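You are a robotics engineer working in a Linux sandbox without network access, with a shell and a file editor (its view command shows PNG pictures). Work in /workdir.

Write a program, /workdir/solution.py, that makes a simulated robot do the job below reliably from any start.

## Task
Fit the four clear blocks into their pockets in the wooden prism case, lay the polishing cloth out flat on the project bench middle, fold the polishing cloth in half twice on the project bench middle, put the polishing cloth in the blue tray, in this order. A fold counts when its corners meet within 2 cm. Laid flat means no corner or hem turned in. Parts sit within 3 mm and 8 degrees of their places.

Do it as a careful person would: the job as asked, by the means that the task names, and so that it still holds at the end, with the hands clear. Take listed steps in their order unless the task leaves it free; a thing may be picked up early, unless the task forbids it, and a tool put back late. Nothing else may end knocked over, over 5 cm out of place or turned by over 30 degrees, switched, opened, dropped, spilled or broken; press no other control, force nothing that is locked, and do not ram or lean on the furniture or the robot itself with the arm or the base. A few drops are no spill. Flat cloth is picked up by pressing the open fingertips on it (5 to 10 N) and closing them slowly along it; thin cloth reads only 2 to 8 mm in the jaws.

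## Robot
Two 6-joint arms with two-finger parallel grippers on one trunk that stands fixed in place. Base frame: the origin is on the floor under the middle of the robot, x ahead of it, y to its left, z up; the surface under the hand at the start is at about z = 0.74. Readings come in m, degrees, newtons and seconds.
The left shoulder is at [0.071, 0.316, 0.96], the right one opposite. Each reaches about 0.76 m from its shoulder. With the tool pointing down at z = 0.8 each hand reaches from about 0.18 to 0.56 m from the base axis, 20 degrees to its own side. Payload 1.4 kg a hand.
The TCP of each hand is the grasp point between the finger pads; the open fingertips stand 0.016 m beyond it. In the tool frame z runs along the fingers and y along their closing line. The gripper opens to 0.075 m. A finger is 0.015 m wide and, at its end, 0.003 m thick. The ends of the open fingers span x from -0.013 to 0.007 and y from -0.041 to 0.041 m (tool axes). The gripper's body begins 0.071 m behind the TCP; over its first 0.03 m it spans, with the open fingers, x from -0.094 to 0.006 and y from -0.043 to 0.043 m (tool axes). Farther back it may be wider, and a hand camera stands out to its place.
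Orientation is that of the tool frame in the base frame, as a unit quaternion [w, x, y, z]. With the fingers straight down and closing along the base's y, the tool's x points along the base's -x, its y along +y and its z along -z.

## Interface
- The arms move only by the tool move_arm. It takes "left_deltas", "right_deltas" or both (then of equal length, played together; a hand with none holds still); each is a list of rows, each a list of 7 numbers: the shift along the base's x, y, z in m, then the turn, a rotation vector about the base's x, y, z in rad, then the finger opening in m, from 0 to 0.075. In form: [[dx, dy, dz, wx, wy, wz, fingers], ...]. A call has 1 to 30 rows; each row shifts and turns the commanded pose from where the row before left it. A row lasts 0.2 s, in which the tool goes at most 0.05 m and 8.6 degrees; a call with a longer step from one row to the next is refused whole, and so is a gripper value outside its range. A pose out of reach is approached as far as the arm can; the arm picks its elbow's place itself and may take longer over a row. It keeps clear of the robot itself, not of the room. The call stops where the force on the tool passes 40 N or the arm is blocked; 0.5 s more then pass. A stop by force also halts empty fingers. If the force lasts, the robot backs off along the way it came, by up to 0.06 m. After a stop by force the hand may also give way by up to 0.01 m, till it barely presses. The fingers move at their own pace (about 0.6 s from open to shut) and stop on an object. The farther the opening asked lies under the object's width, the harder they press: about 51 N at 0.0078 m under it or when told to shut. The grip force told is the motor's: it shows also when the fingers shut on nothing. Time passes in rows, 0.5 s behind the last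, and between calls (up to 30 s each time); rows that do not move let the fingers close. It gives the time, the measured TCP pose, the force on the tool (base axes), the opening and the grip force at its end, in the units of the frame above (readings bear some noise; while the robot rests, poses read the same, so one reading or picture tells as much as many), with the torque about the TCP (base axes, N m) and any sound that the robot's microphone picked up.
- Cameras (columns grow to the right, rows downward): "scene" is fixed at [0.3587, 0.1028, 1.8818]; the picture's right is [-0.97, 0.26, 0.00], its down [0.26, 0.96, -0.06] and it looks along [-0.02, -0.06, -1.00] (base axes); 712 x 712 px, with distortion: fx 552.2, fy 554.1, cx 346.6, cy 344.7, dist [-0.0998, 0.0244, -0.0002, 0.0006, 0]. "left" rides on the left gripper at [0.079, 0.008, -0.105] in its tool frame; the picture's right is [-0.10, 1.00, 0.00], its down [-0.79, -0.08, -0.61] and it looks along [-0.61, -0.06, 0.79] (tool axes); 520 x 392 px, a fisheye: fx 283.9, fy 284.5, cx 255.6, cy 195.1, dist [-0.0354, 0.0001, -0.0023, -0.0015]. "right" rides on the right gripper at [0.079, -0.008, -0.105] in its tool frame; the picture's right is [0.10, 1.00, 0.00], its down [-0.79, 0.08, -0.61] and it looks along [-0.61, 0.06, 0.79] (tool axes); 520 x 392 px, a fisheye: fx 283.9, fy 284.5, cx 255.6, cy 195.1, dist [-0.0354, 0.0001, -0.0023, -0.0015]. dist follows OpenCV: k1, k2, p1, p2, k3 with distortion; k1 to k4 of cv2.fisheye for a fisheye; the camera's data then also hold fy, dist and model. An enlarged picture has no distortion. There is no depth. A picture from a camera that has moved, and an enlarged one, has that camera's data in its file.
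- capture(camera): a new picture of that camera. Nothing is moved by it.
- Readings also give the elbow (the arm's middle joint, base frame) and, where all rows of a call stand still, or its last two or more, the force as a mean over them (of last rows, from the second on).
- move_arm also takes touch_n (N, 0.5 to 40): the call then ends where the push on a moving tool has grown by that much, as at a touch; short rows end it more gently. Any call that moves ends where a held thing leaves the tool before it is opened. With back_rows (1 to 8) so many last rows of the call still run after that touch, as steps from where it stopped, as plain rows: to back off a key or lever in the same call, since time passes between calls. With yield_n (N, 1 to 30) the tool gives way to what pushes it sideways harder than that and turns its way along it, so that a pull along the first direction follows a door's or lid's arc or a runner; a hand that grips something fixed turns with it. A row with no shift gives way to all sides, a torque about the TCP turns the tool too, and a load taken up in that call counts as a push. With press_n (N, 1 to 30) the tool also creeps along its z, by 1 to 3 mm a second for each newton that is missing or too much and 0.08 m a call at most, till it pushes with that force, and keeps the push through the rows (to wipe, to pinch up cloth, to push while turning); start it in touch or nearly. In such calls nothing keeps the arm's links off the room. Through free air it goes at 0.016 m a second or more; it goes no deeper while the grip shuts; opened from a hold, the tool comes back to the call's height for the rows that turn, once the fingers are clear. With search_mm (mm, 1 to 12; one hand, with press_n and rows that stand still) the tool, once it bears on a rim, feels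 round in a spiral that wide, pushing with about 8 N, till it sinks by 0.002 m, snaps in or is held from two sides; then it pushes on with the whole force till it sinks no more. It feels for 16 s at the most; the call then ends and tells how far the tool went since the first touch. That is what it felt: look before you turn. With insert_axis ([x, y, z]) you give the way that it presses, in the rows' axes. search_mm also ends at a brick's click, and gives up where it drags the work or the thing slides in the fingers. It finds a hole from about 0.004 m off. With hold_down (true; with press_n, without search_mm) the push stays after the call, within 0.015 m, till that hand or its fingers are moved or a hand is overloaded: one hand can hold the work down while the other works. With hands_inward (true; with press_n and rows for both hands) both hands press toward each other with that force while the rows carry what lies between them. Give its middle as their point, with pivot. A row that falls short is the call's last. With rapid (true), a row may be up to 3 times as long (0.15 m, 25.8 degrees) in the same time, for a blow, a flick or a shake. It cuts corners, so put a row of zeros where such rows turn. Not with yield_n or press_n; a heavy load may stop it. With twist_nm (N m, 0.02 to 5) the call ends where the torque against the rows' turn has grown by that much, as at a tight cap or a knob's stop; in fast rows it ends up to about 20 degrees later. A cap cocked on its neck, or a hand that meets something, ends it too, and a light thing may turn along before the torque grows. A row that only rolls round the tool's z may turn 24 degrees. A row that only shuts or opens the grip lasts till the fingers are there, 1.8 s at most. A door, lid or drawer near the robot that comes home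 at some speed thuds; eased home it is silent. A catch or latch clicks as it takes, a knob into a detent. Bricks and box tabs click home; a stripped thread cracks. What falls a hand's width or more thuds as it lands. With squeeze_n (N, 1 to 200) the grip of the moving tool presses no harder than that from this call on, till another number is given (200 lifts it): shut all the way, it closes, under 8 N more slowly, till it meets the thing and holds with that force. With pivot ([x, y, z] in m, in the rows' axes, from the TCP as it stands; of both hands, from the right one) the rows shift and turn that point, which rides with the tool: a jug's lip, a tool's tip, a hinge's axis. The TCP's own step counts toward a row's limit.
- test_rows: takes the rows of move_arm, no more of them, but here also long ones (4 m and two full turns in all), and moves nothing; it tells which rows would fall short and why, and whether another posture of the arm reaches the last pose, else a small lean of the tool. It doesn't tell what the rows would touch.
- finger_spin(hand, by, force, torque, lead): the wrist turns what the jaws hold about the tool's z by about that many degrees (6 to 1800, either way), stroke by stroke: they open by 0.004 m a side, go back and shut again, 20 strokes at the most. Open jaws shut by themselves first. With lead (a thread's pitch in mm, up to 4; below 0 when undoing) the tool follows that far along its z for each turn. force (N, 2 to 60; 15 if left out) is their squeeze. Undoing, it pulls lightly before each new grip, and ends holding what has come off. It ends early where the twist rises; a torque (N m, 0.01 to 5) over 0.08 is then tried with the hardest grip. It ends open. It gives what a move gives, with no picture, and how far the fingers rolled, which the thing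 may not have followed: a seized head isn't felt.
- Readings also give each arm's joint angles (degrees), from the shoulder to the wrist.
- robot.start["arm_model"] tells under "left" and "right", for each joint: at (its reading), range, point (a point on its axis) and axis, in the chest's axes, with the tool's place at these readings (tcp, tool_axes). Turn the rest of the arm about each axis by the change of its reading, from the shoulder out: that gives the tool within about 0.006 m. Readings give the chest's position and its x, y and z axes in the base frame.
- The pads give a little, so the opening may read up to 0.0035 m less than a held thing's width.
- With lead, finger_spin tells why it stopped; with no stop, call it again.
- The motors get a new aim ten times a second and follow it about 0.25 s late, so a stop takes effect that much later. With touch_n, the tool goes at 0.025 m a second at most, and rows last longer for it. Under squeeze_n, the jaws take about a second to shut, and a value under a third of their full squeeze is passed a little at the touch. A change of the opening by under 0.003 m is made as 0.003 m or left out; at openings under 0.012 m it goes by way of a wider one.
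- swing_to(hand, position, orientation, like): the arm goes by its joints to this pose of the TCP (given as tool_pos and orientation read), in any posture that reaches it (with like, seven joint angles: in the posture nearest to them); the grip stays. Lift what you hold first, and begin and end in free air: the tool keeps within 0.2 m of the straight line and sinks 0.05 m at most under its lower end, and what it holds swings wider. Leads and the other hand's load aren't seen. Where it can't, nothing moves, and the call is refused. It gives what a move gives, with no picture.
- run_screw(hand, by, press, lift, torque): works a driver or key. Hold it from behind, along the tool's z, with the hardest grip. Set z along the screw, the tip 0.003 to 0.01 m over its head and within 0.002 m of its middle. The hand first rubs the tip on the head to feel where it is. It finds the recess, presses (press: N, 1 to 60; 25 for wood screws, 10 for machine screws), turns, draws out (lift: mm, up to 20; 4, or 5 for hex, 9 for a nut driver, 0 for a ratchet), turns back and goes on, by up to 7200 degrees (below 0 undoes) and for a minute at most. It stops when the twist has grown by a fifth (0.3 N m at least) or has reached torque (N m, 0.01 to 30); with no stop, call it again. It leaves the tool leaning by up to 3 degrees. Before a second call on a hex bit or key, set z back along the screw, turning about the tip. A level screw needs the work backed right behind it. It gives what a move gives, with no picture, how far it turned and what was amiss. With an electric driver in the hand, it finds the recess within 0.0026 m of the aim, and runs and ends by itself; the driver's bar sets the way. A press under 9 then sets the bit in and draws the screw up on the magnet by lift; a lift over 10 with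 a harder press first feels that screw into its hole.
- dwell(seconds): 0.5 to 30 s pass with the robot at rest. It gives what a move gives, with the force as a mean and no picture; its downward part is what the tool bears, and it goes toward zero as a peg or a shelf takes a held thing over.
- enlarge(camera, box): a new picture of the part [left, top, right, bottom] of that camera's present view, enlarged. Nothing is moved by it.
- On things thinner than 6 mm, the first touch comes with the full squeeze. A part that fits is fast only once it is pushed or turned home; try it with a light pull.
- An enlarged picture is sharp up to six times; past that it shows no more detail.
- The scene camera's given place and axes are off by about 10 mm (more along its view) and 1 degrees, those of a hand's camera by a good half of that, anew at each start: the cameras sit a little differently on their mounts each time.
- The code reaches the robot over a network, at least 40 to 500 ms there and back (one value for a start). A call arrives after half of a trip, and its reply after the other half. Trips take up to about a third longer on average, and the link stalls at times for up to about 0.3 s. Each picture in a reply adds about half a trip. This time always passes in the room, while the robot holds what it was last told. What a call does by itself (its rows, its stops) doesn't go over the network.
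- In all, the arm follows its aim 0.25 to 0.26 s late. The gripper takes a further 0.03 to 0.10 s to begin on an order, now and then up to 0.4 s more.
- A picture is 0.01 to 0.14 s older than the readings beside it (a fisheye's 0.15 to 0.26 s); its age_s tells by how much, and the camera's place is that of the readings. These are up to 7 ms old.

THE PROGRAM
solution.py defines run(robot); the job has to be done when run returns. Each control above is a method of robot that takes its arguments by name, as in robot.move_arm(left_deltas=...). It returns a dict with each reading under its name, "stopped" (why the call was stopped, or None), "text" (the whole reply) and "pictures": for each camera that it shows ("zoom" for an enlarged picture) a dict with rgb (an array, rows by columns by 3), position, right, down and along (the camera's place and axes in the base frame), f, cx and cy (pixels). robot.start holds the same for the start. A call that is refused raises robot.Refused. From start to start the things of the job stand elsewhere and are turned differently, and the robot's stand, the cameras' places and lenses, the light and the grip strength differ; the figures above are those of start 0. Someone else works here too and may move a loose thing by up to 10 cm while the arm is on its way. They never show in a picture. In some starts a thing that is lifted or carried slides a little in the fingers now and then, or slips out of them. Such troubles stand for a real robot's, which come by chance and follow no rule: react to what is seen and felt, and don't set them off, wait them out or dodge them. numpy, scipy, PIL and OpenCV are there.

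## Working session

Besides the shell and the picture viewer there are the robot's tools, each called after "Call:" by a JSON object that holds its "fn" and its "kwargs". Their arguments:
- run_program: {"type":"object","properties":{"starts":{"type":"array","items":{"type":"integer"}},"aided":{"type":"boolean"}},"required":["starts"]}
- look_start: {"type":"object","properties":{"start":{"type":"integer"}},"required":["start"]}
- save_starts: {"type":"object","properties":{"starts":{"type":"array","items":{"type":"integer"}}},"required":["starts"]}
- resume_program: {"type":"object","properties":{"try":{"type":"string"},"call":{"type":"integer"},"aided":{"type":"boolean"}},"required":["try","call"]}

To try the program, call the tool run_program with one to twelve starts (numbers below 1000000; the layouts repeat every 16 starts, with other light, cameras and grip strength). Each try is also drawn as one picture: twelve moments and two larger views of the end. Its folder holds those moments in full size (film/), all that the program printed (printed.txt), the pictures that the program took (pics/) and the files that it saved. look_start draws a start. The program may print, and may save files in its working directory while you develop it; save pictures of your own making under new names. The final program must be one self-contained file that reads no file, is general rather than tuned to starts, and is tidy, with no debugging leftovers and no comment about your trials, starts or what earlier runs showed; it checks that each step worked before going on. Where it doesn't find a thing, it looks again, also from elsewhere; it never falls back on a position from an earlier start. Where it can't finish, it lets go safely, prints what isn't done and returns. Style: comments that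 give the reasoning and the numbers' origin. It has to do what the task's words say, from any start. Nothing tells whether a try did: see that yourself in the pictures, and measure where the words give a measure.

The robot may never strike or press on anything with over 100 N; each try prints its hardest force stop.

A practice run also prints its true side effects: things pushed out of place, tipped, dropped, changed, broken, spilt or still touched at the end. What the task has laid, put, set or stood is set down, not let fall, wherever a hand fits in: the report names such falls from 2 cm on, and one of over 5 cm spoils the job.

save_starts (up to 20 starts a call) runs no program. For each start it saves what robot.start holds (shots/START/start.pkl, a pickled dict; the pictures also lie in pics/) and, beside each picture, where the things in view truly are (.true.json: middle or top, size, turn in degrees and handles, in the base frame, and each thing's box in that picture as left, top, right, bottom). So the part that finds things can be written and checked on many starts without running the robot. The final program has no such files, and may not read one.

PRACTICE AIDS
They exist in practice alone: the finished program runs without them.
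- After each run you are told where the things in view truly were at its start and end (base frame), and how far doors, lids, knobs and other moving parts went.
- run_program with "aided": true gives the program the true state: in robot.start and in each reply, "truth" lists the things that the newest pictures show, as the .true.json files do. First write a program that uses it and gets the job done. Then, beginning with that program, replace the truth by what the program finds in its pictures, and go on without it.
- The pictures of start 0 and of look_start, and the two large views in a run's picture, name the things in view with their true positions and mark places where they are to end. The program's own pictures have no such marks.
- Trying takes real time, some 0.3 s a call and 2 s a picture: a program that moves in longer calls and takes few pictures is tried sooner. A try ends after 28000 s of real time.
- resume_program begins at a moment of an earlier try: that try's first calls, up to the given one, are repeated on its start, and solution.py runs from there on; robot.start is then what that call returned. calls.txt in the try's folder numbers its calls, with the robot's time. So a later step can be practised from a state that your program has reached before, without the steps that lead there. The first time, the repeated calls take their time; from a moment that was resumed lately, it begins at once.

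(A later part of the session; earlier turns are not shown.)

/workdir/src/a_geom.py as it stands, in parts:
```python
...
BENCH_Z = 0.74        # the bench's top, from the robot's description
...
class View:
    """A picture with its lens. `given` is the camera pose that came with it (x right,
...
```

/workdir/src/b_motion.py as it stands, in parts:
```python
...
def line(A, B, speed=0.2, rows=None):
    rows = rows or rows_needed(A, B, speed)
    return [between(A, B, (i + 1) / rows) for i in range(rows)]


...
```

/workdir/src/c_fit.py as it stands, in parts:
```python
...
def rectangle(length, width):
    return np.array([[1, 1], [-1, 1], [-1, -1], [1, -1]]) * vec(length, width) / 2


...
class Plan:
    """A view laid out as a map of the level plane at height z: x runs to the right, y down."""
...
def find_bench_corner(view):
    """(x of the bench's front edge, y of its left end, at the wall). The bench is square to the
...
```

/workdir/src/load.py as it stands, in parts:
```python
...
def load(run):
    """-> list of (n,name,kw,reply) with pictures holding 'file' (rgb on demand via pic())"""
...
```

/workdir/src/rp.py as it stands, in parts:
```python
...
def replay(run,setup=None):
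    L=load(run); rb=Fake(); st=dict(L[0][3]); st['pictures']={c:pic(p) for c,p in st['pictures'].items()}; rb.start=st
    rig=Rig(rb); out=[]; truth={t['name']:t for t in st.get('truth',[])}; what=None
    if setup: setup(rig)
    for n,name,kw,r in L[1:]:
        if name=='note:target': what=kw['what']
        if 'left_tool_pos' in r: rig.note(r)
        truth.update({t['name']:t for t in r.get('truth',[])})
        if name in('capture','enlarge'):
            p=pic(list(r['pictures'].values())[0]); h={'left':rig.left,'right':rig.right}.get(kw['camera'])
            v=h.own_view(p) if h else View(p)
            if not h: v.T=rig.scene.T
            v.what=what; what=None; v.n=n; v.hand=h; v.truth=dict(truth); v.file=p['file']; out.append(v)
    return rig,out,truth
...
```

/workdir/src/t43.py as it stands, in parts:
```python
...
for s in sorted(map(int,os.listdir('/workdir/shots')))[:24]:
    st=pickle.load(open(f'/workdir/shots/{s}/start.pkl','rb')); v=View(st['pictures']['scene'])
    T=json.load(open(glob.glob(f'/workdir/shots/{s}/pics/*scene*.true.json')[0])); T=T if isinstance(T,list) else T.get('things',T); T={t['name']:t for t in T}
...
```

View /workdir/v/a.png

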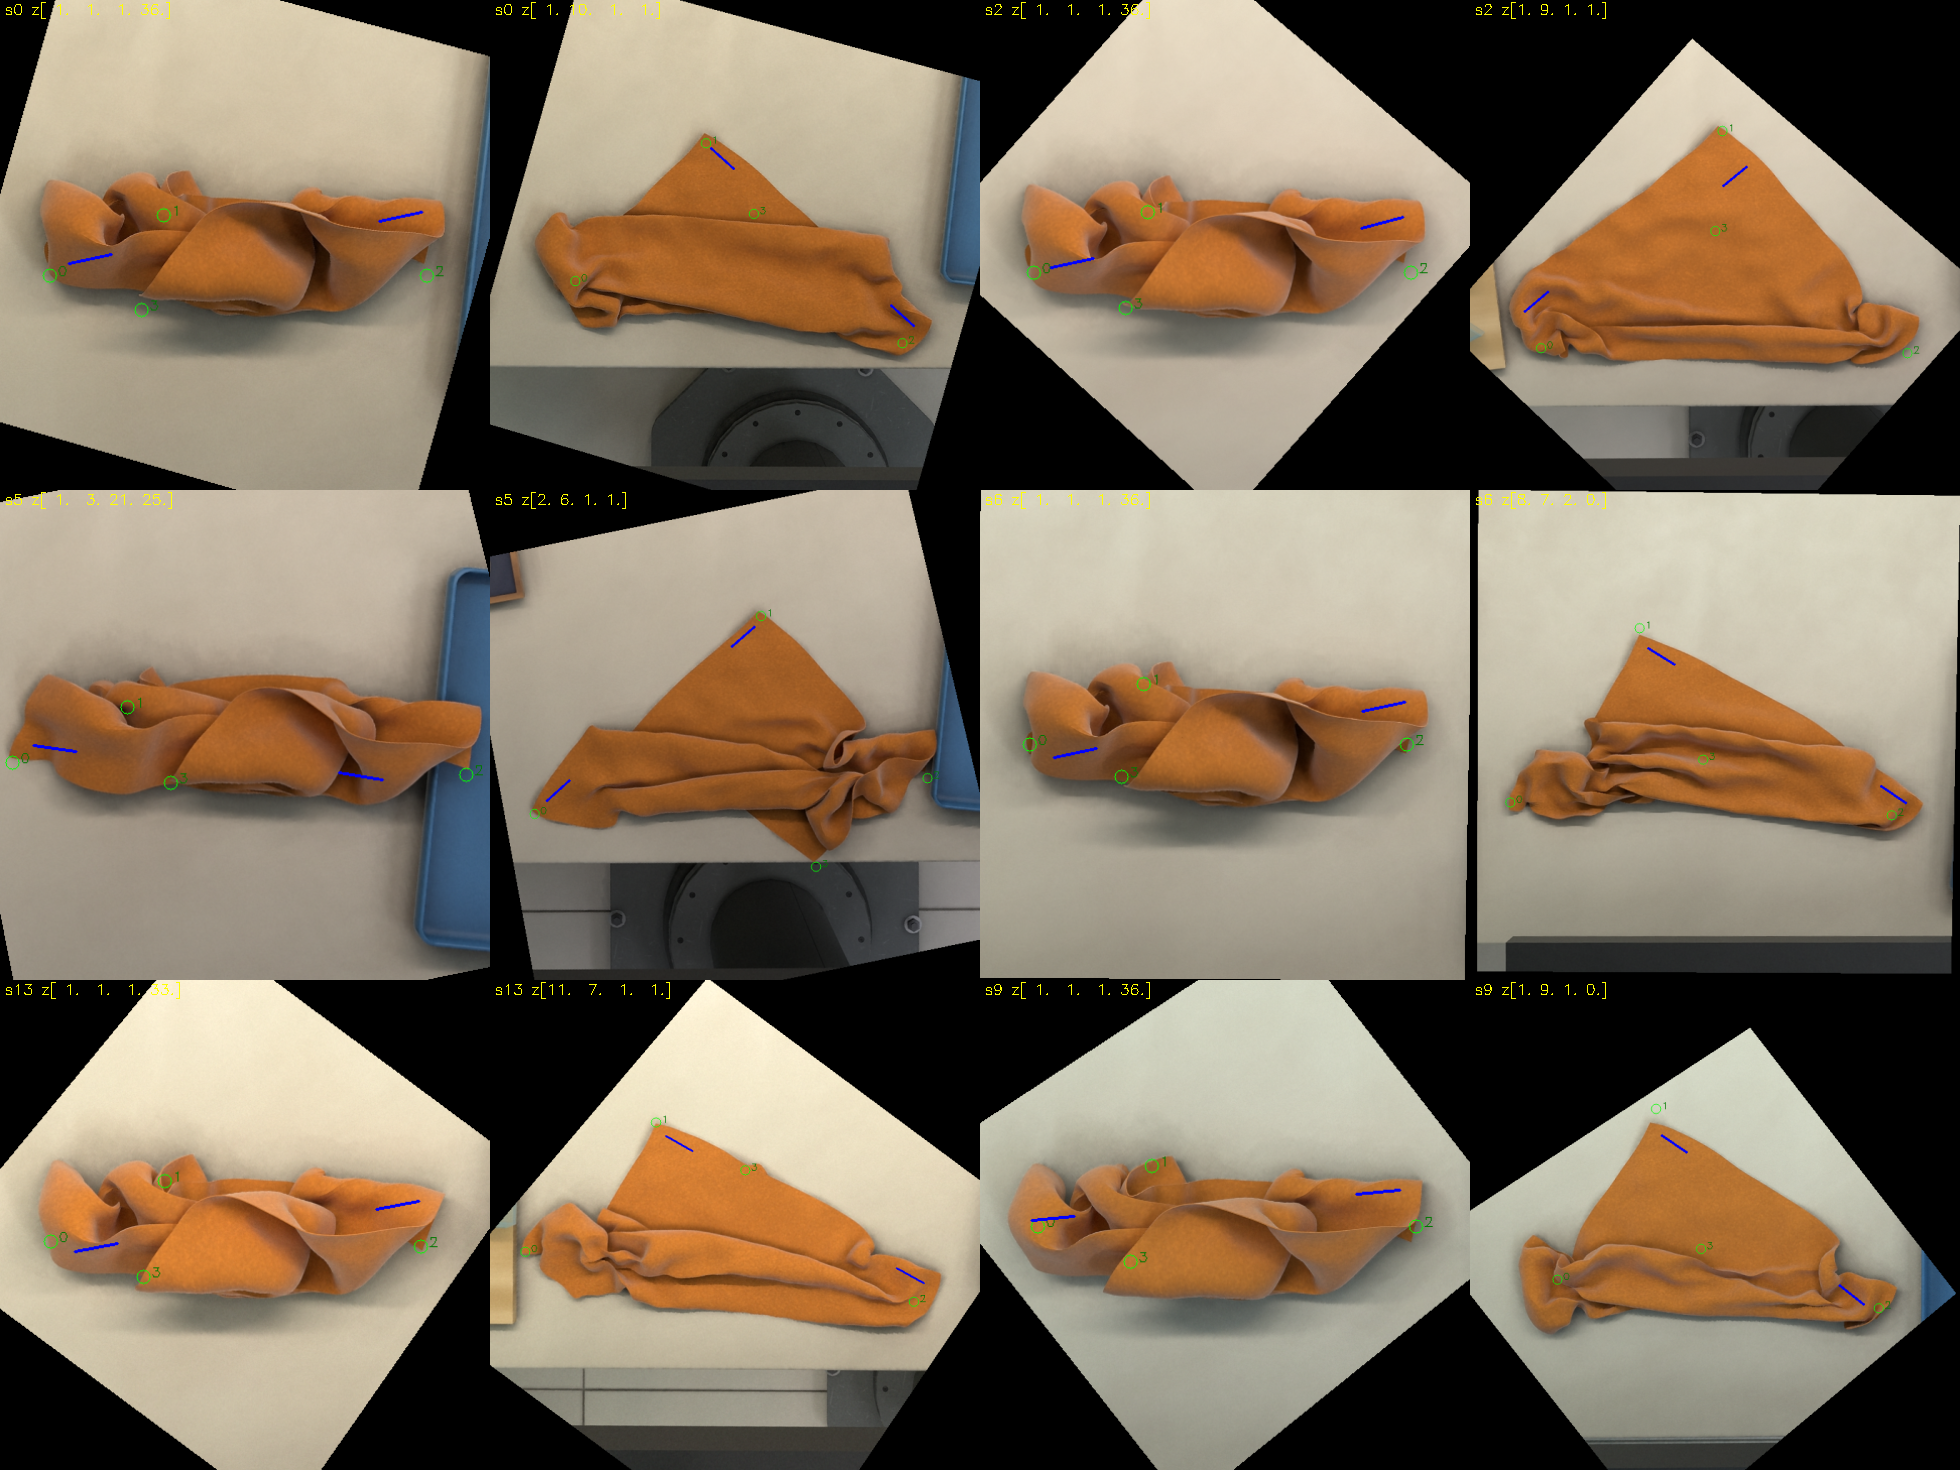

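```bash
cd /workdir/src; cat > z15.py <<'E'
from rp import *
ims=[];labels=[]
for s in range(16):
    st=pickle.load(open(f'/workdir/shots/{s}/start.pkl','rb')); v=View(st['pictures']['scene'])
    front,left=find_bench_corner(v)
    p=Plan(v,(front-0.05,left-1.25),(front+0.85,left+0.05),0.0026,BENCH_Z+0.03); im=np.ascontiguousarray(p.rgb.astype(np.uint8).transpose(1,0,2)[::-1,::-1])
    def px(x,y): return (int(im.shape[1]-1-(y-p.low[1])/p.step),int(im.shape[0]-1-(x-p.low[0])/p.step))
    zy=left-0.59
    cv2.rectangle(im,px(front+.02,zy-.22),px(front+.46,zy+.22),(0,200,0)); cv2.line(im,px(.61,-1),px(.61,1),(255,0,0)); cv2.line(im,px(0,0),px(1,0),(255,0,0))
    cv2.putText(im,f'{s} f{front:.2f} zy{zy:.2f}',(4,14),0,.5,(255,255,0)); ims.append(cv2.resize(im,(490,340)))
Image.fromarray(np.vstack([np.hstack(ims[i:i+4]) for i in range(0,16,4)])).save('/workdir/v/a.png')
E
python3 z15.py
```

```text
(no output)
```

View /workdir/v/a.png

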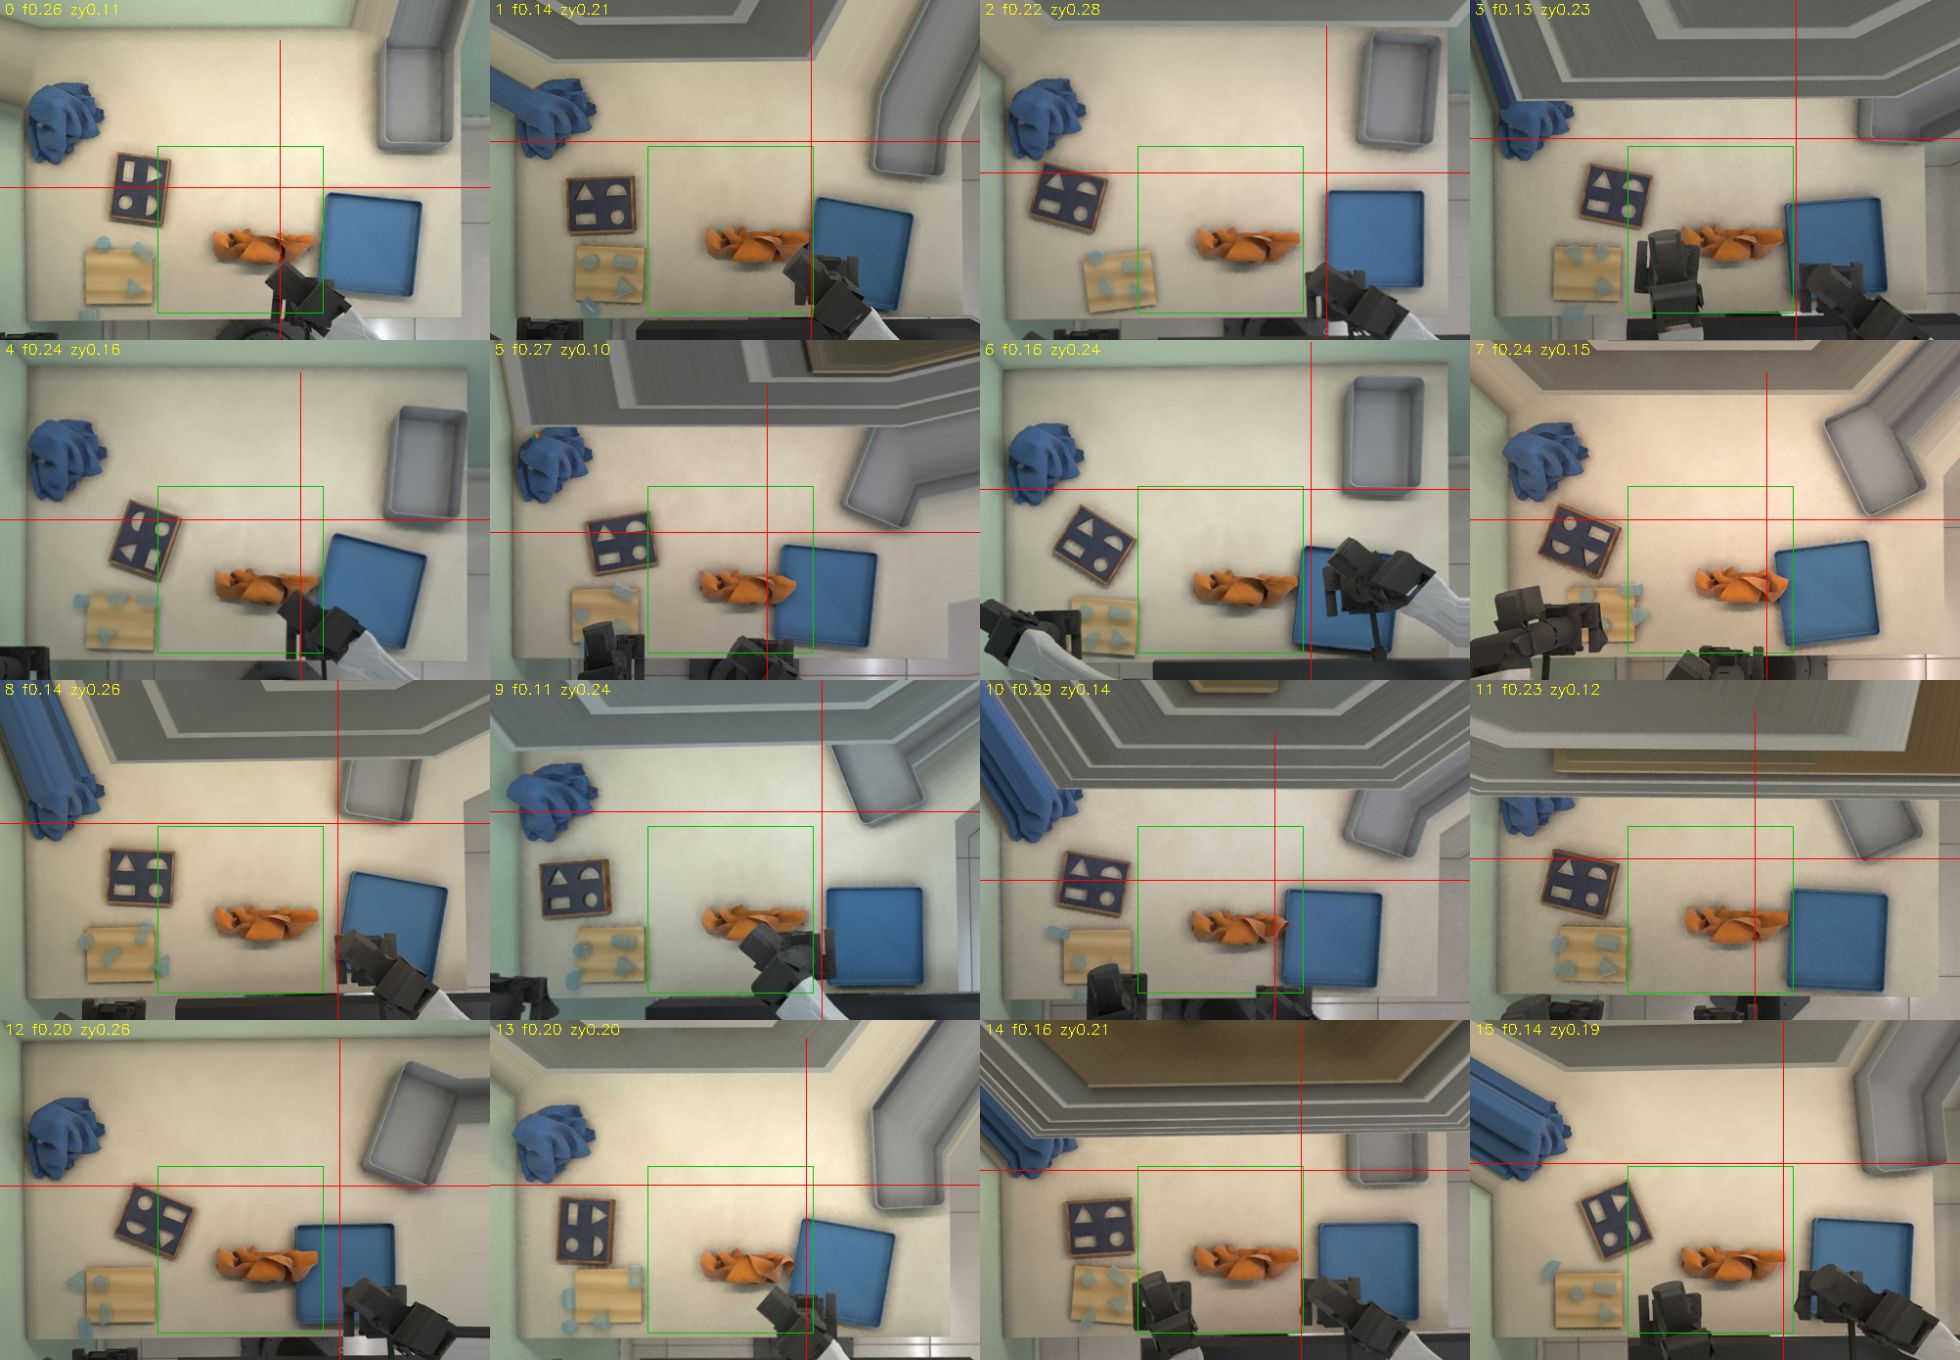

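```bash
cd /workdir
cat src/a_geom.py | sed -n 1,275p
```

```text
import functools
import itertools
import math
import re
from collections import namedtuple

import cv2
import numpy as np
from scipy import linalg, ndimage
from scipy.optimize import least_squares, linear_sum_assignment, minimize
from scipy.spatial.distance import cdist
from scipy.spatial.transform import Rotation

# ---------------------------------------------------------------------------
# Geometry. Poses are 4 x 4 matrices; lengths are in m and angles in rad.
# ---------------------------------------------------------------------------

DEG = math.pi / 180
EX, EY, EZ = np.eye(3)
BENCH_Z = 0.74        # the bench's top, from the robot's description
TIP = 0.016           # the fingertips stand this far beyond the TCP
OPEN = 0.075          # the widest opening of a gripper


def vec(*values):
    return np.array(values, float)


def unit(v):
    return v / (np.linalg.norm(v) + 1e-12)


def cross2(a, b):
    return a[..., 0] * b[..., 1] - a[..., 1] * b[..., 0]


def heading(v):
    return np.arctan2(v[1], v[0])


def along(angle):
    """The level unit vector with this heading."""
    return vec(math.cos(angle), math.sin(angle), 0.0)


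def wrap(angle, period=2 * math.pi):
    return (angle + period / 2) % period - period / 2


def turn(rotvec):
    return cv2.Rodrigues(np.asarray(rotvec, float))[0]


def rotvec_of(R):
    return Rotation.from_matrix(R).as_rotvec()


def pose(R=None, p=(0, 0, 0)):
    T = np.eye(4)
    if R is not None:
        T[:3, :3] = R
    T[:3, 3] = p
    return T


def inverse(T):
    return pose(T[:3, :3].T, -T[:3, :3].T @ T[:3, 3])


def apply(T, points):
    return np.asarray(points) @ T[:3, :3].T + T[:3, 3]


def shifted(T, shift):
    return pose(T[:3, :3], T[:3, 3] + shift)


def raised(T, dz):
    return shifted(T, EZ * dz)


def nudged(T, x):
    """T turned by x[3:] about its own origin and shifted by x[:3] (outer axes)."""
    return pose(turn(x[3:6]) @ T[:3, :3], T[:3, 3] + x[:3])


def gap(A, B):
    """The six numbers for which nudged(A, gap) is B."""
    return np.r_[B[:3, 3] - A[:3, 3], rotvec_of(B[:3, :3] @ A[:3, :3].T)]


def level_pose(x, y, z, yaw):
    return pose(turn(EZ * yaw), (x, y, z))


def tool_axes(facing, lean=0.0):
    """Fingers down, the hand's camera looking toward the heading `facing`, the jaws
    closing across it. `lean` swings the fingertips forward, about the closing line."""
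    return turn(EZ * facing) @ turn(EY * (math.pi - lean))


# ---------------------------------------------------------------------------
# The arm. The numbers are robot.start["arm_model"] of the left arm, turned back
# to zero readings, in the base frame; the right arm is its mirror image.
# ---------------------------------------------------------------------------

JOINT_POINTS = np.array([[0.06, 0.3, 0.96], [0.08, 0.3, 0.96], [0.08, 0.3, 1.224],
                         [0.02, 0.3, 1.469], [0.02, 0.3, 1.543], [0.02, 0.3, 1.543]])
JOINT_AXES = np.array([-EZ, EY, EY, EY, -EX, EY])
TOOL_AT_ZERO = pose(np.array([[1.0, 0, 0], [0, 0, -1], [0, 1, 0]]), (0.064, 0.1337, 1.543))
JOINT_LOW = vec(-148, -88, 2, -88, 2, -118) * DEG
JOINT_HIGH = vec(173, 118, 175, 88, 178, 118) * DEG
MIRROR = np.diag([1.0, -1.0, 1.0, 1.0])


def link_frames(q):
    """How far each link of the left arm is carried from its place at zero readings."""
    frames, T = [], np.eye(4)
    for angle, point, axis in zip(q, JOINT_POINTS, JOINT_AXES):
        R = turn(axis * angle)
        T = T @ pose(R, point - R @ point)
        frames.append(T)
    return frames


def forward(side, q):
    T = link_frames(q)[-1] @ TOOL_AT_ZERO
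    return T if side == "left" else MIRROR @ T @ MIRROR


def joints_for(side, T):
    """The elbow-up joint angles for a tool pose, limits aside; too far off, the arm is straight."""
    if side == "right":
        T = MIRROR @ T @ MIRROR
    wrist = apply(T, apply(inverse(TOOL_AT_ZERO), JOINT_POINTS[5])) - JOINT_POINTS[0]
    azimuth = heading(wrist)
    R = turn(-EZ * azimuth) @ T[:3, :3]
    q5 = math.acos(np.clip(-R[1, 2], -1, 1))
    pitch = math.atan2(R[0, 2], R[2, 2]) % (2 * math.pi)
    upper, fore, crank, last = 0.264, math.hypot(0.06, 0.245), math.atan2(0.06, 0.245), 0.074
    r = math.hypot(wrist[0], wrist[1]) - 0.02 - last * math.sin(pitch)
    z = wrist[2] - last * math.cos(pitch)
    cosine = np.clip((r * r + z * z - upper ** 2 - fore ** 2) / (2 * upper * fore), -1, 1)
    bend = math.acos(cosine)
    q2 = math.atan2(r, z) - math.atan2(fore * math.sin(bend), upper + fore * cosine)
    rest = turn(EX * q5) @ turn(-EY * pitch) @ R @ TOOL_AT_ZERO[:3, :3].T
    return vec(-azimuth, q2, bend + crank, pitch - q2 - bend - crank, q5,
               math.atan2(rest[0, 2], rest[0, 0]))


def spare(q):
    """By how much the tightest joint stays inside its range (< 0: out of reach).
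    The elbow counts from 25 degrees, as the arm is stretched straight at 14."""
    return min((q - JOINT_LOW).min(), (JOINT_HIGH - q).min(), q[2] - 25 * DEG)


def box_points(low, high, counts):
    grid = np.meshgrid(*[np.linspace(a, b, n) for a, b, n in zip(low, high, counts)])
    return np.stack(grid, -1).reshape(-1, 3)


# A finger's corners (tool axes, y from its inner face): a wedge, measured in the hand's pictures.
FINGER = np.array([[0.006, 0, TIP], [0.006, 0.003, TIP], [-0.001, 0, TIP], [-0.001, 0.003, TIP],
                   [0.006, 0, -0.06], [0.006, 0.028, -0.06], [-0.055, 0, -0.06], [-0.055, 0.02, -0.06]])
# The hand behind its fingers (tool axes): the jaws' rail and body, the wrist, and the camera.
HAND_BODY = np.r_[box_points((-0.05, -0.055, -0.075), (0.008, 0.055, -0.06), (3, 5, 2)),
                  box_points((-0.094, -0.043, -0.21), (0.006, 0.043, -0.071), (4, 3, 4)),
                  box_points((0.06, -0.028, -0.13), (0.1, 0.028, -0.092), (2, 3, 2))]


def fingers_at(opening):
    return [(FINGER + EY * opening / 2) * vec(1, side, 1) for side in (1, -1)]


def finger_points(opening):
    """Points along the fingers' edges, closest together toward the tips."""
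    shares = vec(0, 0.06, 0.13, 0.22, 0.33, 0.48, 0.7, 1)[:, None, None]
    return np.concatenate([(finger[:4] + (finger[4:] - finger[:4]) * shares).reshape(-1, 3)
                           for finger in fingers_at(opening)])


HAND_OUTLINE = np.r_[HAND_BODY, finger_points(0.04)[::3]]


def distance_to_line(points, a, b):
    """From each point to the straight piece a-b."""
    share = np.clip((points - a) @ (b - a) / ((b - a) @ (b - a) + 1e-12), 0, 1)
    return np.linalg.norm(points - a - share[..., None] * (b - a), axis=-1)


def self_clearance(q):
    """How far the hand stays off the upper arm, the shoulder, the camera mast and the plate that
    carries the shoulders, beyond the margins at which test_rows begins to object."""
    frames = link_frames(q)
    points = apply(frames[-1] @ TOOL_AT_ZERO, HAND_OUTLINE)
    x, y, z = points.T
    upper_arm = apply(frames[0], JOINT_POINTS[1]), apply(frames[1], JOINT_POINTS[2])
    return min(distance_to_line(points, *upper_arm).min() - 0.058,
               distance_to_line(points, JOINT_POINTS[0] - 0.08 * EZ, JOINT_POINTS[0]).min() - 0.078,
               np.hypot(x, y).min() - 0.09,
               np.max([x - 0.18, np.abs(y) - 0.45, 0.78 - z, z - 0.846], 0).min())


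# ---------------------------------------------------------------------------
# Pictures
# ---------------------------------------------------------------------------

class View:
    """A picture with its lens. `given` is the camera pose that came with it (x right,
    y down, z along); `T` is the best knowledge of where the camera truly was."""

    def __init__(self, picture):
        self.rgb = picture["rgb"]
        self.size = vec(self.rgb.shape[1], self.rgb.shape[0])
        self.f = vec(picture["f"], picture.get("fy", picture["f"]))
        self.centre = vec(picture["cx"], picture["cy"])
        self.model = picture.get("model")
        self.dist = np.array(picture.get("dist", np.zeros(5)), float)
        u, _, vt = np.linalg.svd(np.array([picture["right"], picture["down"], picture["along"]]).T)
        self.given = pose(u @ vt, picture["position"])
        self.T = self.given
        self.blind = None     # a mask of the pixels that the hand itself covers

    def pixels_of(self, local):
        """Pixels of points in the camera's own frame."""
        k, xy, z = self.dist, local[..., :2], local[..., 2:]
        if self.model == "fisheye":
            r = np.linalg.norm(xy, axis=-1, keepdims=True) + 1e-12
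            a = np.arctan2(r, z)
            a2 = np.minimum(a * a, 2.0)
            xy = xy / r * a * (1 + a2 * (k[0] + a2 * (k[1] + a2 * (k[2] + a2 * k[3]))))
        else:
            xy = xy / np.maximum(z, 1e-4)
            if self.model:
                x, y = xy[..., 0], xy[..., 1]
                r2 = np.minimum(x * x + y * y, 2.0)
                gain = 1 + r2 * (k[0] + r2 * (k[1] + r2 * k[4]))
                xy = np.stack([x * gain + 2 * k[2] * x * y + k[3] * (r2 + 2 * x * x),
                               y * gain + 2 * k[3] * x * y + k[2] * (r2 + 2 * y * y)], -1)
        return xy * self.f + self.centre

    def project(self, points):
        return self.pixels_of(apply(inverse(self.T), points))

    def rays(self, pixels):
        """Unit directions (base axes) in which these pixels look."""
        pixels = np.asarray(pixels, float)
        xy = ((pixels - self.centre) / self.f).reshape(-1, 1, 2)
        if self.model == "fisheye":
            xy = cv2.fisheye.undistortPoints(xy, np.eye(3), self.dist)
        elif self.model:
            xy = cv2.undistortPoints(xy, np.eye(3), self.dist)
        d = np.c_[xy.reshape(-1, 2), np.ones(len(xy))] @ self.T[:3, :3].T
        return (d / np.linalg.norm(d, axis=1, keepdims=True)).reshape(pixels.shape[:-1] + (3,))

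    def on_level(self, pixels, z):
        """Where these pixels' rays meet the level plane at height z."""
        d = self.rays(pixels)
        return self.T[:3, 3] + d * ((z - self.T[2, 3]) / np.minimum(d[..., 2:], -1e-3))

    def shows(self, pixels, margin=2):
        return np.all((pixels >= margin) & (pixels <= self.size - 1 - margin), axis=-1)

    def hidden(self, pixels):
        if self.blind is None:
            return np.zeros(pixels.shape[:-1], bool)
        cells = np.clip(np.round(pixels), 0, self.size - 1).astype(int)
        return self.blind[cells[..., 1], cells[..., 0]] > 0


def sample(image, pixels):
    """Bilinear values of an image at an array of pixel places."""
    flat = np.ascontiguousarray(pixels, np.float32).reshape(-1, pixels.shape[-2], 2)
    values = cv2.remap(image, flat, None, cv2.INTER_LINEAR, borderMode=cv2.BORDER_REPLICATE)
    return values.reshape(pixels.shape[:-1] + image.shape[2:])
```

```bash
cd /workdir; cat src/z13.py; cat src/i_blockjob.py
```

```text
from cm import *
exec(open('e33.py').read())
L,cal,rig,V,tr=replay_cal('/workdir/runs/043_start0')
pl=Place.__new__(Place); pl.rig=rig; pl.room=Room(cal['front'],cal['left']); job=Exp(pl)
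for tip,a in (((0.58,-0.03),-45),((0.58,0.05),-45),((0.58,0.3),45),((0.3,0.3),135),((0.3,0.0),-135)):
    t=time.time(); b=job.stance_for(vec(*tip,BENCH_Z),along(a*DEG),[(0,0,0),(-.01,.05,1),(-.04,.022,1),(-.075,.010,1),(-.05,.03,1),(.02,.02,1),(.02,.006,0)])
    print(tip,round(b[0],1),b[1].side,b[3],b[2][0].facing/DEG,b[2][0].lean/DEG,time.time()-t)


# ---------------------------------------------------------------------------
# Fitting the blocks into the case
# ---------------------------------------------------------------------------

def at_rest(name, T, views):
    """A block that lies within 6 degrees of flat on a face lies flat, on the bench or on the board."""
    normals = np.r_[at_height(BLOCKS[name].normals, 0), [EZ, -EZ]] @ T[:3, :3].T
    lowest = normals[normals[:, 2].argmin()]
    if lowest[2] > -math.cos(6 * DEG):
        return T
    T = pose(turn(np.cross(lowest, -EZ)) @ T[:3, :3], T[:3, 3])
    foot = lowest_of(name, T)
    level = min(BENCH_Z + vec(0, BOARD_HEIGHT), key=lambda z: abs(z - foot - 0.001))
    return fit_shape(BLOCKS[name], raised(T, level - foot), views, (0.002, 0.001, 0.0008), LEVEL)[0]


# The headings, in each block's frame, in which it has a corner or a round side to go first.
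LEADS = {"triangle": vec(90, 210, 330) * DEG, "half-round": vec(90, 60, 120, 225, 315) * DEG,
         "oblong": vec(45, 135, 225, 315) * DEG, "round": np.arange(0, 360, 45) * DEG}
DEPTH = CASE.FOAM - CASE.FLOOR


class BlockJob:
    """The case and the blocks stand on the left, where only the left arm reaches."""

    def __init__(self, place):
        self.place, self.rig, self.room, self.hand = place, place.rig, place.room, place.rig.left
        self.random = np.random.default_rng(0)
        self.loose = {}
        self.case_home = place.pose_of(CASE)[:3, 3]

    # What lies where

    def pocket(self, name):
        """The pose of a block that is seated."""
        return self.place.pose_of(CASE) @ pose(None, (*CASE.POCKETS[name], CASE.FLOOR + BLOCK_HEIGHT / 2))

    def note(self, name, T):
        """Notes where a loose block lies; T is None if that isn't known."""
        CASE.filled.discard(name)
        self.loose.pop(name, None)
        self.room.things.pop(name, None)
        if T is not None:
            self.loose[name], self.room.things[name] = T, (BLOCKS[name], T)

    def note_seated(self, *names):
        """Notes these blocks as seated, and all seated ones as lying where the case is now."""
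        CASE.filled.update(names)
        for name in CASE.filled:
            self.loose.pop(name, None)
            self.room.things[name] = BLOCKS[name], self.pocket(name)

    def spots(self, plan):
        """Where loose blocks seem to lie: small patches that are greener than the bench, and not dark."""
        red, green, _ = plan.logs.transpose(2, 0, 1)
        x, y = plan.xy.transpose(2, 0, 1)
        mask = ((green - red > 0.055) & (green > -0.6) & plan.seen & ~plan.taken
                & (x > self.room.front + 0.002) & (x < self.room.front + 0.53) & (y < self.room.left - 0.015))
        for name in CASE.filled:
            mask &= ~plan.covered(apply(self.pocket(name), at_height(widened(OUTLINES[name], 0.005), 0)))
        spots = []
        for blob in blobs_in(ndimage.binary_opening(mask, iterations=3), 0.00035, plan.step):
            points = plan.xy[blob].astype(np.float32)
            count = int(len(points) * plan.step ** 2 / 0.0029) + 1       # blocks that touch show as one patch
            if count <= 3:
                spots += list(cv2.kmeans(points, count, None, (cv2.TERM_CRITERIA_MAX_ITER, 20, 0), 3, cv2.KMEANS_PP_CENTERS)[2])
        spots = [(np.linalg.norm(spot - self.hand.shoulder[:2]), vec(*spot, plan.z)) for spot in spots]
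        return [spot for reach, spot in sorted(spots, key=lambda item: item[0]) if reach < 0.72]

    def close_views(self, spot, radius, distance):
        """Enlarged views of a spot from two sides."""
        poses = (viewpoints_round(self.room, self.hand, spot, (distance,))
                 or viewpoints_round(self.room, self.hand, spot, (distance + 0.08, distance + 0.16)))
        views = []
        for T in spread_out(self.hand, poses, 2) if poses else []:
            self.place.travel(self.hand, T, OPEN)
            views.append(self.rig.look(self.hand, ball(spot, radius)))
        return views

    def take_stock(self):
        """Finds the loose blocks. Those that still lie where they were need no second look."""
        spots = self.spots(self.place.survey())
        self.note_seated()
        for name, T in list(self.loose.items()):
            others = [spot for spot in spots if np.linalg.norm((spot - T[:3, 3])[:2]) > 0.015]
            if len(others) == len(spots):
                self.note(name, None)
            spots = others
        missing = [name for name in BLOCKS if name not in self.loose and name not in CASE.filled]
        spots = spots[:len(missing) + 1] if missing else []
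        log('stock', missing, spots)
        from_above = [self.rig.look(None, ball(spot, 0.09)) for spot in spots]
        seen = []
        for spot, view in zip(spots, from_above):
            views = [view] + self.close_views(spot, 0.05, 0.24)
            levels = (CASE.FLOOR, CASE.FOAM) if self.room.within("case", spot) > 0 else (0, BOARD_HEIGHT)
            seen.append((views, identify(missing, spot, levels, views, self.random)))
            log(' spot', spot, {n: round(float(s), 2) for n, (s, _) in seen[-1][1].items()})
        shares = np.array([[found[name][0] for name in missing] for _, found in seen]).reshape(len(seen), len(missing))
        for i, j in zip(*linear_sum_assignment(shares, maximize=True)):
            name, (views, found) = missing[j], seen[i]
            T = found[name][1]
            if shares[i, j] > 0.42:
                self.note(name, T if self.room.within("case", T[:3, 3]) > 0 else at_rest(name, T, views))

    def inspect(self, names):
        """Looks from two sides whether these blocks are seated: their tops must be where they belong
        against the case in the same pictures. Gives the names of those that aren't."""
        views = self.close_views(self.place.pose_of(CASE)[:3, 3] + 0.02 * EZ, 0.125, 0.26)
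        self.note_seated(*names)
        for i, view in enumerate(views):
            T, share = sight(view, CASE, self.place.pose_of(CASE), 0.11)
            log('  inspect case', round(share, 2), gap(self.place.pose_of(CASE), T) * S6)
            if i == 0 and share > 0.5:
                self.place.enter(CASE, T)
            view.T = self.place.pose_of(CASE) @ inverse(T) @ view.T
        amiss = []
        for name in names:
            seated = self.pocket(name)
            T, share = fit_shape(BLOCK_TOPS[name], seated, views, (0.004, 0.002, 0.0012, 0.0008), vec(0.001, 0.001, 0.003, 0.05, 0.05, 0.05))
            log('  inspect', name, round(share, 2), gap(seated, T) * S6)
            if share < 0.55 or abs(T[2, 3] - seated[2, 3]) > 0.003 or T[2, 2] < math.cos(7 * DEG):
                amiss.append(name)
                self.note(name, None)
        self.note_seated()
        return amiss

    def refit(self, name, T, view, spreads, strays, axes=np.eye(3)):
        """A block's pose near T in one view, and the share of its edges that were found. The fit keeps
        to `spreads`; where that fails, the block is first sought in the directions `strays`."""
        fit = fit_shape(BLOCKS[name], T, [view], (0.004, 0.003, 0.002, 0.0012, 0.0008), spreads, axes)
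        if fit[1] > 0.65:
            return fit
        stages = stages_for([view], T[:3, 3])
        rough = best_pose(name, T[None, :3, :3], T[None, :3, 3], [view], stages, self.random, strays, axes)[0]
        return max(fit, fit_shape(BLOCKS[name], rough, [view], (0.002, 0.0012, 0.0008), spreads, axes), key=lambda fit: fit[1])

    # Taking and carrying

    def highest_over(self, T):
        """The pose up to 6 cm above T from which the hand can travel, as far as it is in reach."""
        poses = [raised(T, dz) for dz in np.arange(0, 0.061, 0.01)]
        return ([T] + list(itertools.takewhile(self.hand.reaches, poses)))[-1]

    def let_go(self, opening):
        rig, hand = self.rig, self.hand
        rig.set_grip(hand, opening, rows=2)
        clear = shifted(hand.aim, way_out(hand.aim) * 0.04)
        rig.move(hand, clear, self.highest_over(clear), speed=0.1)

    def holds(self, grasp):
        """The pads give, so the opening may read 3.5 mm short of the block."""
        return -0.005 < self.hand.opening - grasp.width < 0.002

    def pick(self, name, move):
        """Takes a block; gives its pose in the tool's frame, or None."""
        rig, hand, block = self.rig, self.hand, self.loose[name]
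        self.note(name, None)
        grasp = block @ move.grasp.tool
        hover = shifted(grasp, way_out(grasp) * 0.04)
        self.place.travel(hand, self.highest_over(hover), move.opening)
        rig.move(hand, hover)
        view = rig.look(hand, ball(block[:3, 3], 0.045))
        seen, share = self.refit(name, block, view, vec(0.003, 0.003, 2e-4, 0.01, 0.01, 0.1), vec(1, 1, 0, 0, 0, 1))
        log(rig.robot.n, 'hover', name, round(share, 2), gap(block, seen) * S6)
        if share < 0.4 or np.linalg.norm(gap(block, seen)[:3]) > 0.008:
            return None         # someone has moved it
        grasp = seen @ move.grasp.tool
        rig.home_in(hand, shifted(grasp, way_out(grasp) * 0.018), grasp)
        log(rig.robot.n, 'down', gap(grasp, hand.at) * S6)
        if np.linalg.norm(gap(grasp, hand.at)[:3]) > 0.006:
            return None
        # The jaws centre the block and turn it square to them; the rest of the error stays.
        miss, y = gap(move.grasp.tool, inverse(seen) @ hand.at), move.grasp.tool[:3, 1]
        held = inverse(nudged(move.grasp.tool, np.r_[miss[:3] - y * (miss[:3] @ y), y * (miss[3:] @ y)]))
        rig.set_grip(hand, move.grasp.width - 0.009, rows=3)
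        log(rig.robot.n, 'gripped', hand.opening, move.grasp.width)
        return held if self.holds(move.grasp) else None

    def carry(self, name, held, goal):
        """Takes a held block up, across and down to its pose `goal`, as low as the things on the way allow."""
        hand, start = self.hand, self.hand.aim
        end = goal @ inverse(held)
        points = np.r_[apply(held, BLOCKS[name].corners), finger_points(hand.opening)]

        def lifted(T, height):
            return raised(T, max(0, height - apply(T, points)[:, 2].min()))

        for height in BENCH_Z + CARRY_HEIGHT + vec(0, 0.012, 0.025, 0.045):
            across = [lifted(T, height) for T in sweep(hand, lifted(start, height), lifted(end, height), 0.13)]
            if all(self.room.clearance(apply(T, points)) > 0.006 and self.room.body_clearance(hand, T) > 0.005 for T in across):
                break
        way = line(start, lifted(start, height), 0.08) + across
        if way[-1][2, 3] > end[2, 3] + 0.001:
            way += line(way[-1], end, 0.08)
        return self.rig.play({hand: eased(start, way)}) is None

    def lay_down(self, name, held, goal):
        """Sets a held block down a little above its goal, so that it isn't pressed into the bench."""
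        return self.carry(name, held, raised(goal, 0.002))

    def set_aside(self, name, held):
        """Lays a held block down on a free spot, the way up that it has in the hand."""
        block = self.hand.aim @ held
        for _, spot in Planner(self.room, self.hand, name).free_spots(block[:3, 3]):
            swing = heading(spot - self.hand.shoulder) - heading(block[:3, 3] - self.hand.shoulder)
            goal = pose(turn(EZ * swing) @ block[:3, :3], spot)
            goal = raised(goal, spot[2] - lowest_of(name, goal))
            if self.hand.reaches(goal @ inverse(held)):
                self.lay_down(name, held, goal)
                return

    # Seating

    def look_at_case(self, name, held):
        """From over the pocket: notes where the case is now, and gives the block's pose in the hand."""
        rig, hand, case = self.rig, self.hand, self.place.pose_of(CASE)
        view = rig.look(hand, ball((hand.at @ held)[:3, 3], 0.05))
        # One view tells depth poorly, so the block is taken to have slid down rather than away.
        seen, share = self.refit(name, hand.at @ held, view, vec(3e-4, 3e-4, 6e-4, 0.04, 0.04, 0.04), vec(0.6, 0.6, 1, 1, 1, 1))
        log(rig.robot.n, 'in hand', round(share, 2), gap(hand.at @ held, seen) * S6)
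        rig.robot.note('fit', name=name, T=seen, what='held')
        if share > 0.45:
            held = inverse(hand.at) @ seen
        view = rig.look(hand)
        outline = np.round(view.project(apply(hand.at @ held, BLOCKS[name].corners * 1.1))).astype(np.int32)
        cv2.fillConvexPoly(view.blind, cv2.convexHull(outline), 1)
        T, share = fit_shape(CASE, case, [view], (0.008, 0.005, 0.003, 0.002, 0.0012), vec(0.02, 0.02, 0.002, 0.005, 0.005, 0.2))
        log(rig.robot.n, 'case', round(share, 2), gap(case, T) * S6)
        if share < 0.5:
            return held, False
        self.place.enter(CASE, T)
        self.note_seated()
        return held, True

    def slide_in(self, name, held, goal, lead):
        """The pockets leave 1 mm of play and the arm is good to 2. So the block comes down tilted and
        4 mm short, with its corner toward `lead` dipping into the pocket, and slides on until the walls
        have guided it home; the light case gives way a little. Says whether the block sank."""
        rig, hand = self.rig, self.hand

        def tool(forward_by, height, tilt=5 * DEG):
            T = pose(turn(np.cross(EZ, lead) * tilt) @ goal[:3, :3], goal[:3, 3])
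            T = raised(T, BENCH_Z + CASE.FOAM + height - lowest_of(name, T))
            return shifted(T, lead * (forward_by + math.sin(tilt) * BLOCK_HEIGHT / 2)) @ inverse(held)

        miss = rig.home_in(hand, tool(-0.004, 0.012), tool(-0.004, 0.002))
        log(rig.robot.n, 'low', gap(tool(-0.004, 0.002), hand.at) * S6)
        steps = [tool(-0.004, -0.007), tool(0.007, -0.01), tool(0.003, -DEPTH - 0.004, 0)]
        rig.move(hand, *(shifted(T, -miss) for T in steps), speed=0.02)
        home = goal @ inverse(held)
        log(rig.robot.n, 'in', gap(home, hand.at) * S6, hand.force, lead)
        if hand.at[2, 3] - home[2, 3] > 0.002:      # it may only be canted: rock it under a light push
            rock = [nudged(raised(hand.aim, -0.006), np.r_[0.004 * along(a), 0.035 * along(a + math.pi / 2) + 0.04 * math.sin(a) * EZ])
                    for a in np.arange(0, 720, 60) * DEG]
            rig.play({hand: rock + [hand.aim] * 2})
            log(rig.robot.n, 'rocked', gap(home, hand.at) * S6, hand.force)
        return hand.at[2, 3] - home[2, 3] < 0.003

    def seat(self, name, move, held):
        """Puts a held block into its pocket; says whether it sank."""
        rig, hand = self.rig, self.hand
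        way_round, tried = inverse(self.pocket(name)) @ move.goal, []
        for _ in range(4):
            over = raised(self.pocket(name) @ way_round, CARRY_HEIGHT - CASE.FLOOR)
            if not self.carry(name, held, over) or not self.holds(move.grasp):
                return False
            held, found = self.look_at_case(name, held)
            goal = self.pocket(name) @ way_round
            drift = self.place.pose_of(CASE)[:3, 3] - self.case_home
            leads = []
            for angle in LEADS[name]:
                lead = goal[:3, :3] @ along(angle)
                tilted = pose(turn(np.cross(EZ, lead) * 5 * DEG) @ goal[:3, :3], goal[:3, 3] + 0.012 * EZ) @ inverse(held)
                slack = spare(hand.joints(tilted))
                if found and slack > 0 and hand.reaches(goal @ inverse(held), margin=0):
                    leads.append((max(0, 1 - slack / (8 * DEG)) + max(0, 1 - self.room.body_clearance(hand, tilted) / 0.01)
                                  + 30 * lead @ drift + tried.count(angle) + 0.4 * (name == "half-round") * (angle != 90 * DEG), angle))
            if not leads:
                break
            tried.append(min(leads)[1])
            if self.slide_in(name, held, goal, goal[:3, :3] @ along(tried[-1])):
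                return self.holds(move.grasp)
        if self.holds(move.grasp):
            self.set_aside(name, held)
        return False

    def draw_case_nearer(self):
        """Where a pocket is at the edge of the arm's reach, draws the case 3 cm toward the shoulder:
        with the shut fingers in an empty pocket, or by a block that is seated."""
        rig, hand, case = self.rig, self.hand, self.place.pose_of(CASE)
        pull = -0.03 * along(heading(case[:3, 3] - hand.shoulder))
        handles = []
        for name in BLOCKS:
            pocket = self.pocket(name)
            # Pulled off its middle, the case also turns.
            turning = 40 * abs(cross2(unit(pull), pocket[:3, 3] - case[:3, 3])) - 20 * unit(pull) @ (pocket[:3, 3] - case[:3, 3])
            if name in CASE.filled:
                planner = Planner(self.room, hand, name)
                handles += [(cost + turning, pocket @ grasp.tool, opening, grasp.width - 0.009, 0.002)
                            for cost, grasp, opening in planner.picks(pocket, [g for g in grasps_for(name) if g.seats])[:1]]
            else:
                for lean in vec(10, 20, 30) * DEG:
                    R = tool_axes(heading(-pull), lean)
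                    T = pose(R, pocket[:3, 3] - 0.009 * EZ - R @ vec(0.0025, 0, TIP))
                    handles.append((pose_cost(self.room, hand, T, 0, ("case",)) + turning, T, 0, 0, 0.012))
        cost, T, opening, grip, slack = min(handles, key=lambda handle: handle[0])
        log('draw case', cost, T[:3, 3])
        if cost < math.inf:
            self.place.travel(hand, self.highest_over(raised(T, 0.04)), opening)
            rig.home_in(hand, raised(T, 0.02), T)
            rig.set_grip(hand, grip, rows=2)
            rig.move(hand, shifted(hand.aim, pull + unit(pull) * slack), speed=0.03)
            rig.move(hand, shifted(hand.aim, -unit(pull) * 0.004))
            self.let_go(opening)
        self.place.survey()
        self.note_seated()

    def hardest_pocket(self):
        """The cost of seating a block in the least handy of the empty pockets."""
        return max(min([cost for cost, _ in Planner(self.room, self.hand, name).seating_grasps(self.pocket(name))], default=math.inf)
                   for name in BLOCKS if name not in CASE.filled)

    def work(self):
        """Goes on until all four blocks are seen to be seated."""
        drawn = 0
        for _ in range(16):
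            if len(CASE.filled) == len(BLOCKS) and not self.inspect(list(BLOCKS)):
                return
            if len(self.loose) + len(CASE.filled) < len(BLOCKS):
                self.take_stock()
            sunk = [name for name, T in self.loose.items() if np.linalg.norm(gap(self.pocket(name), T)[:3]) < 0.004]
            if sunk:
                lying = {name: self.loose[name] for name in sunk}
                for name in self.inspect(sunk):
                    self.note(name, lying[name])
                if len(CASE.filled) == len(BLOCKS):
                    continue
            hardest = self.hardest_pocket()
            log('hardest', hardest)
            if hardest > (1e9 if drawn else 4.2) and drawn < 3:
                drawn += 1
                self.draw_case_nearer()
                continue
            options = [(moves[0], name) for name, T in self.loose.items()
                       for moves in [Planner(self.room, self.hand, name).moves(T, self.pocket(name))] if moves]
            log('options', [(name, round(float(m.cost), 1), m.seats) for m, name in options])
            if not options:
                self.loose.clear()      # look at them anew
                continue
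            # A block that lies on the case is in the others' way.
            move, name = min(options, key=lambda option: option[0].cost - 9 * (self.room.within("case", self.loose[option[1]][:3, 3]) > 0))
            held = self.pick(name, move)
            if held is not None and not move.seats:
                self.lay_down(name, held, move.goal)
            elif held is not None and self.seat(name, move, held):
                self.note_seated(name)
            self.let_go(move.opening if held is None else move.grasp.width + 0.007)
        raise Trouble("these blocks aren't in their pockets: " + ", ".join(BLOCKS.keys() - CASE.filled))
```

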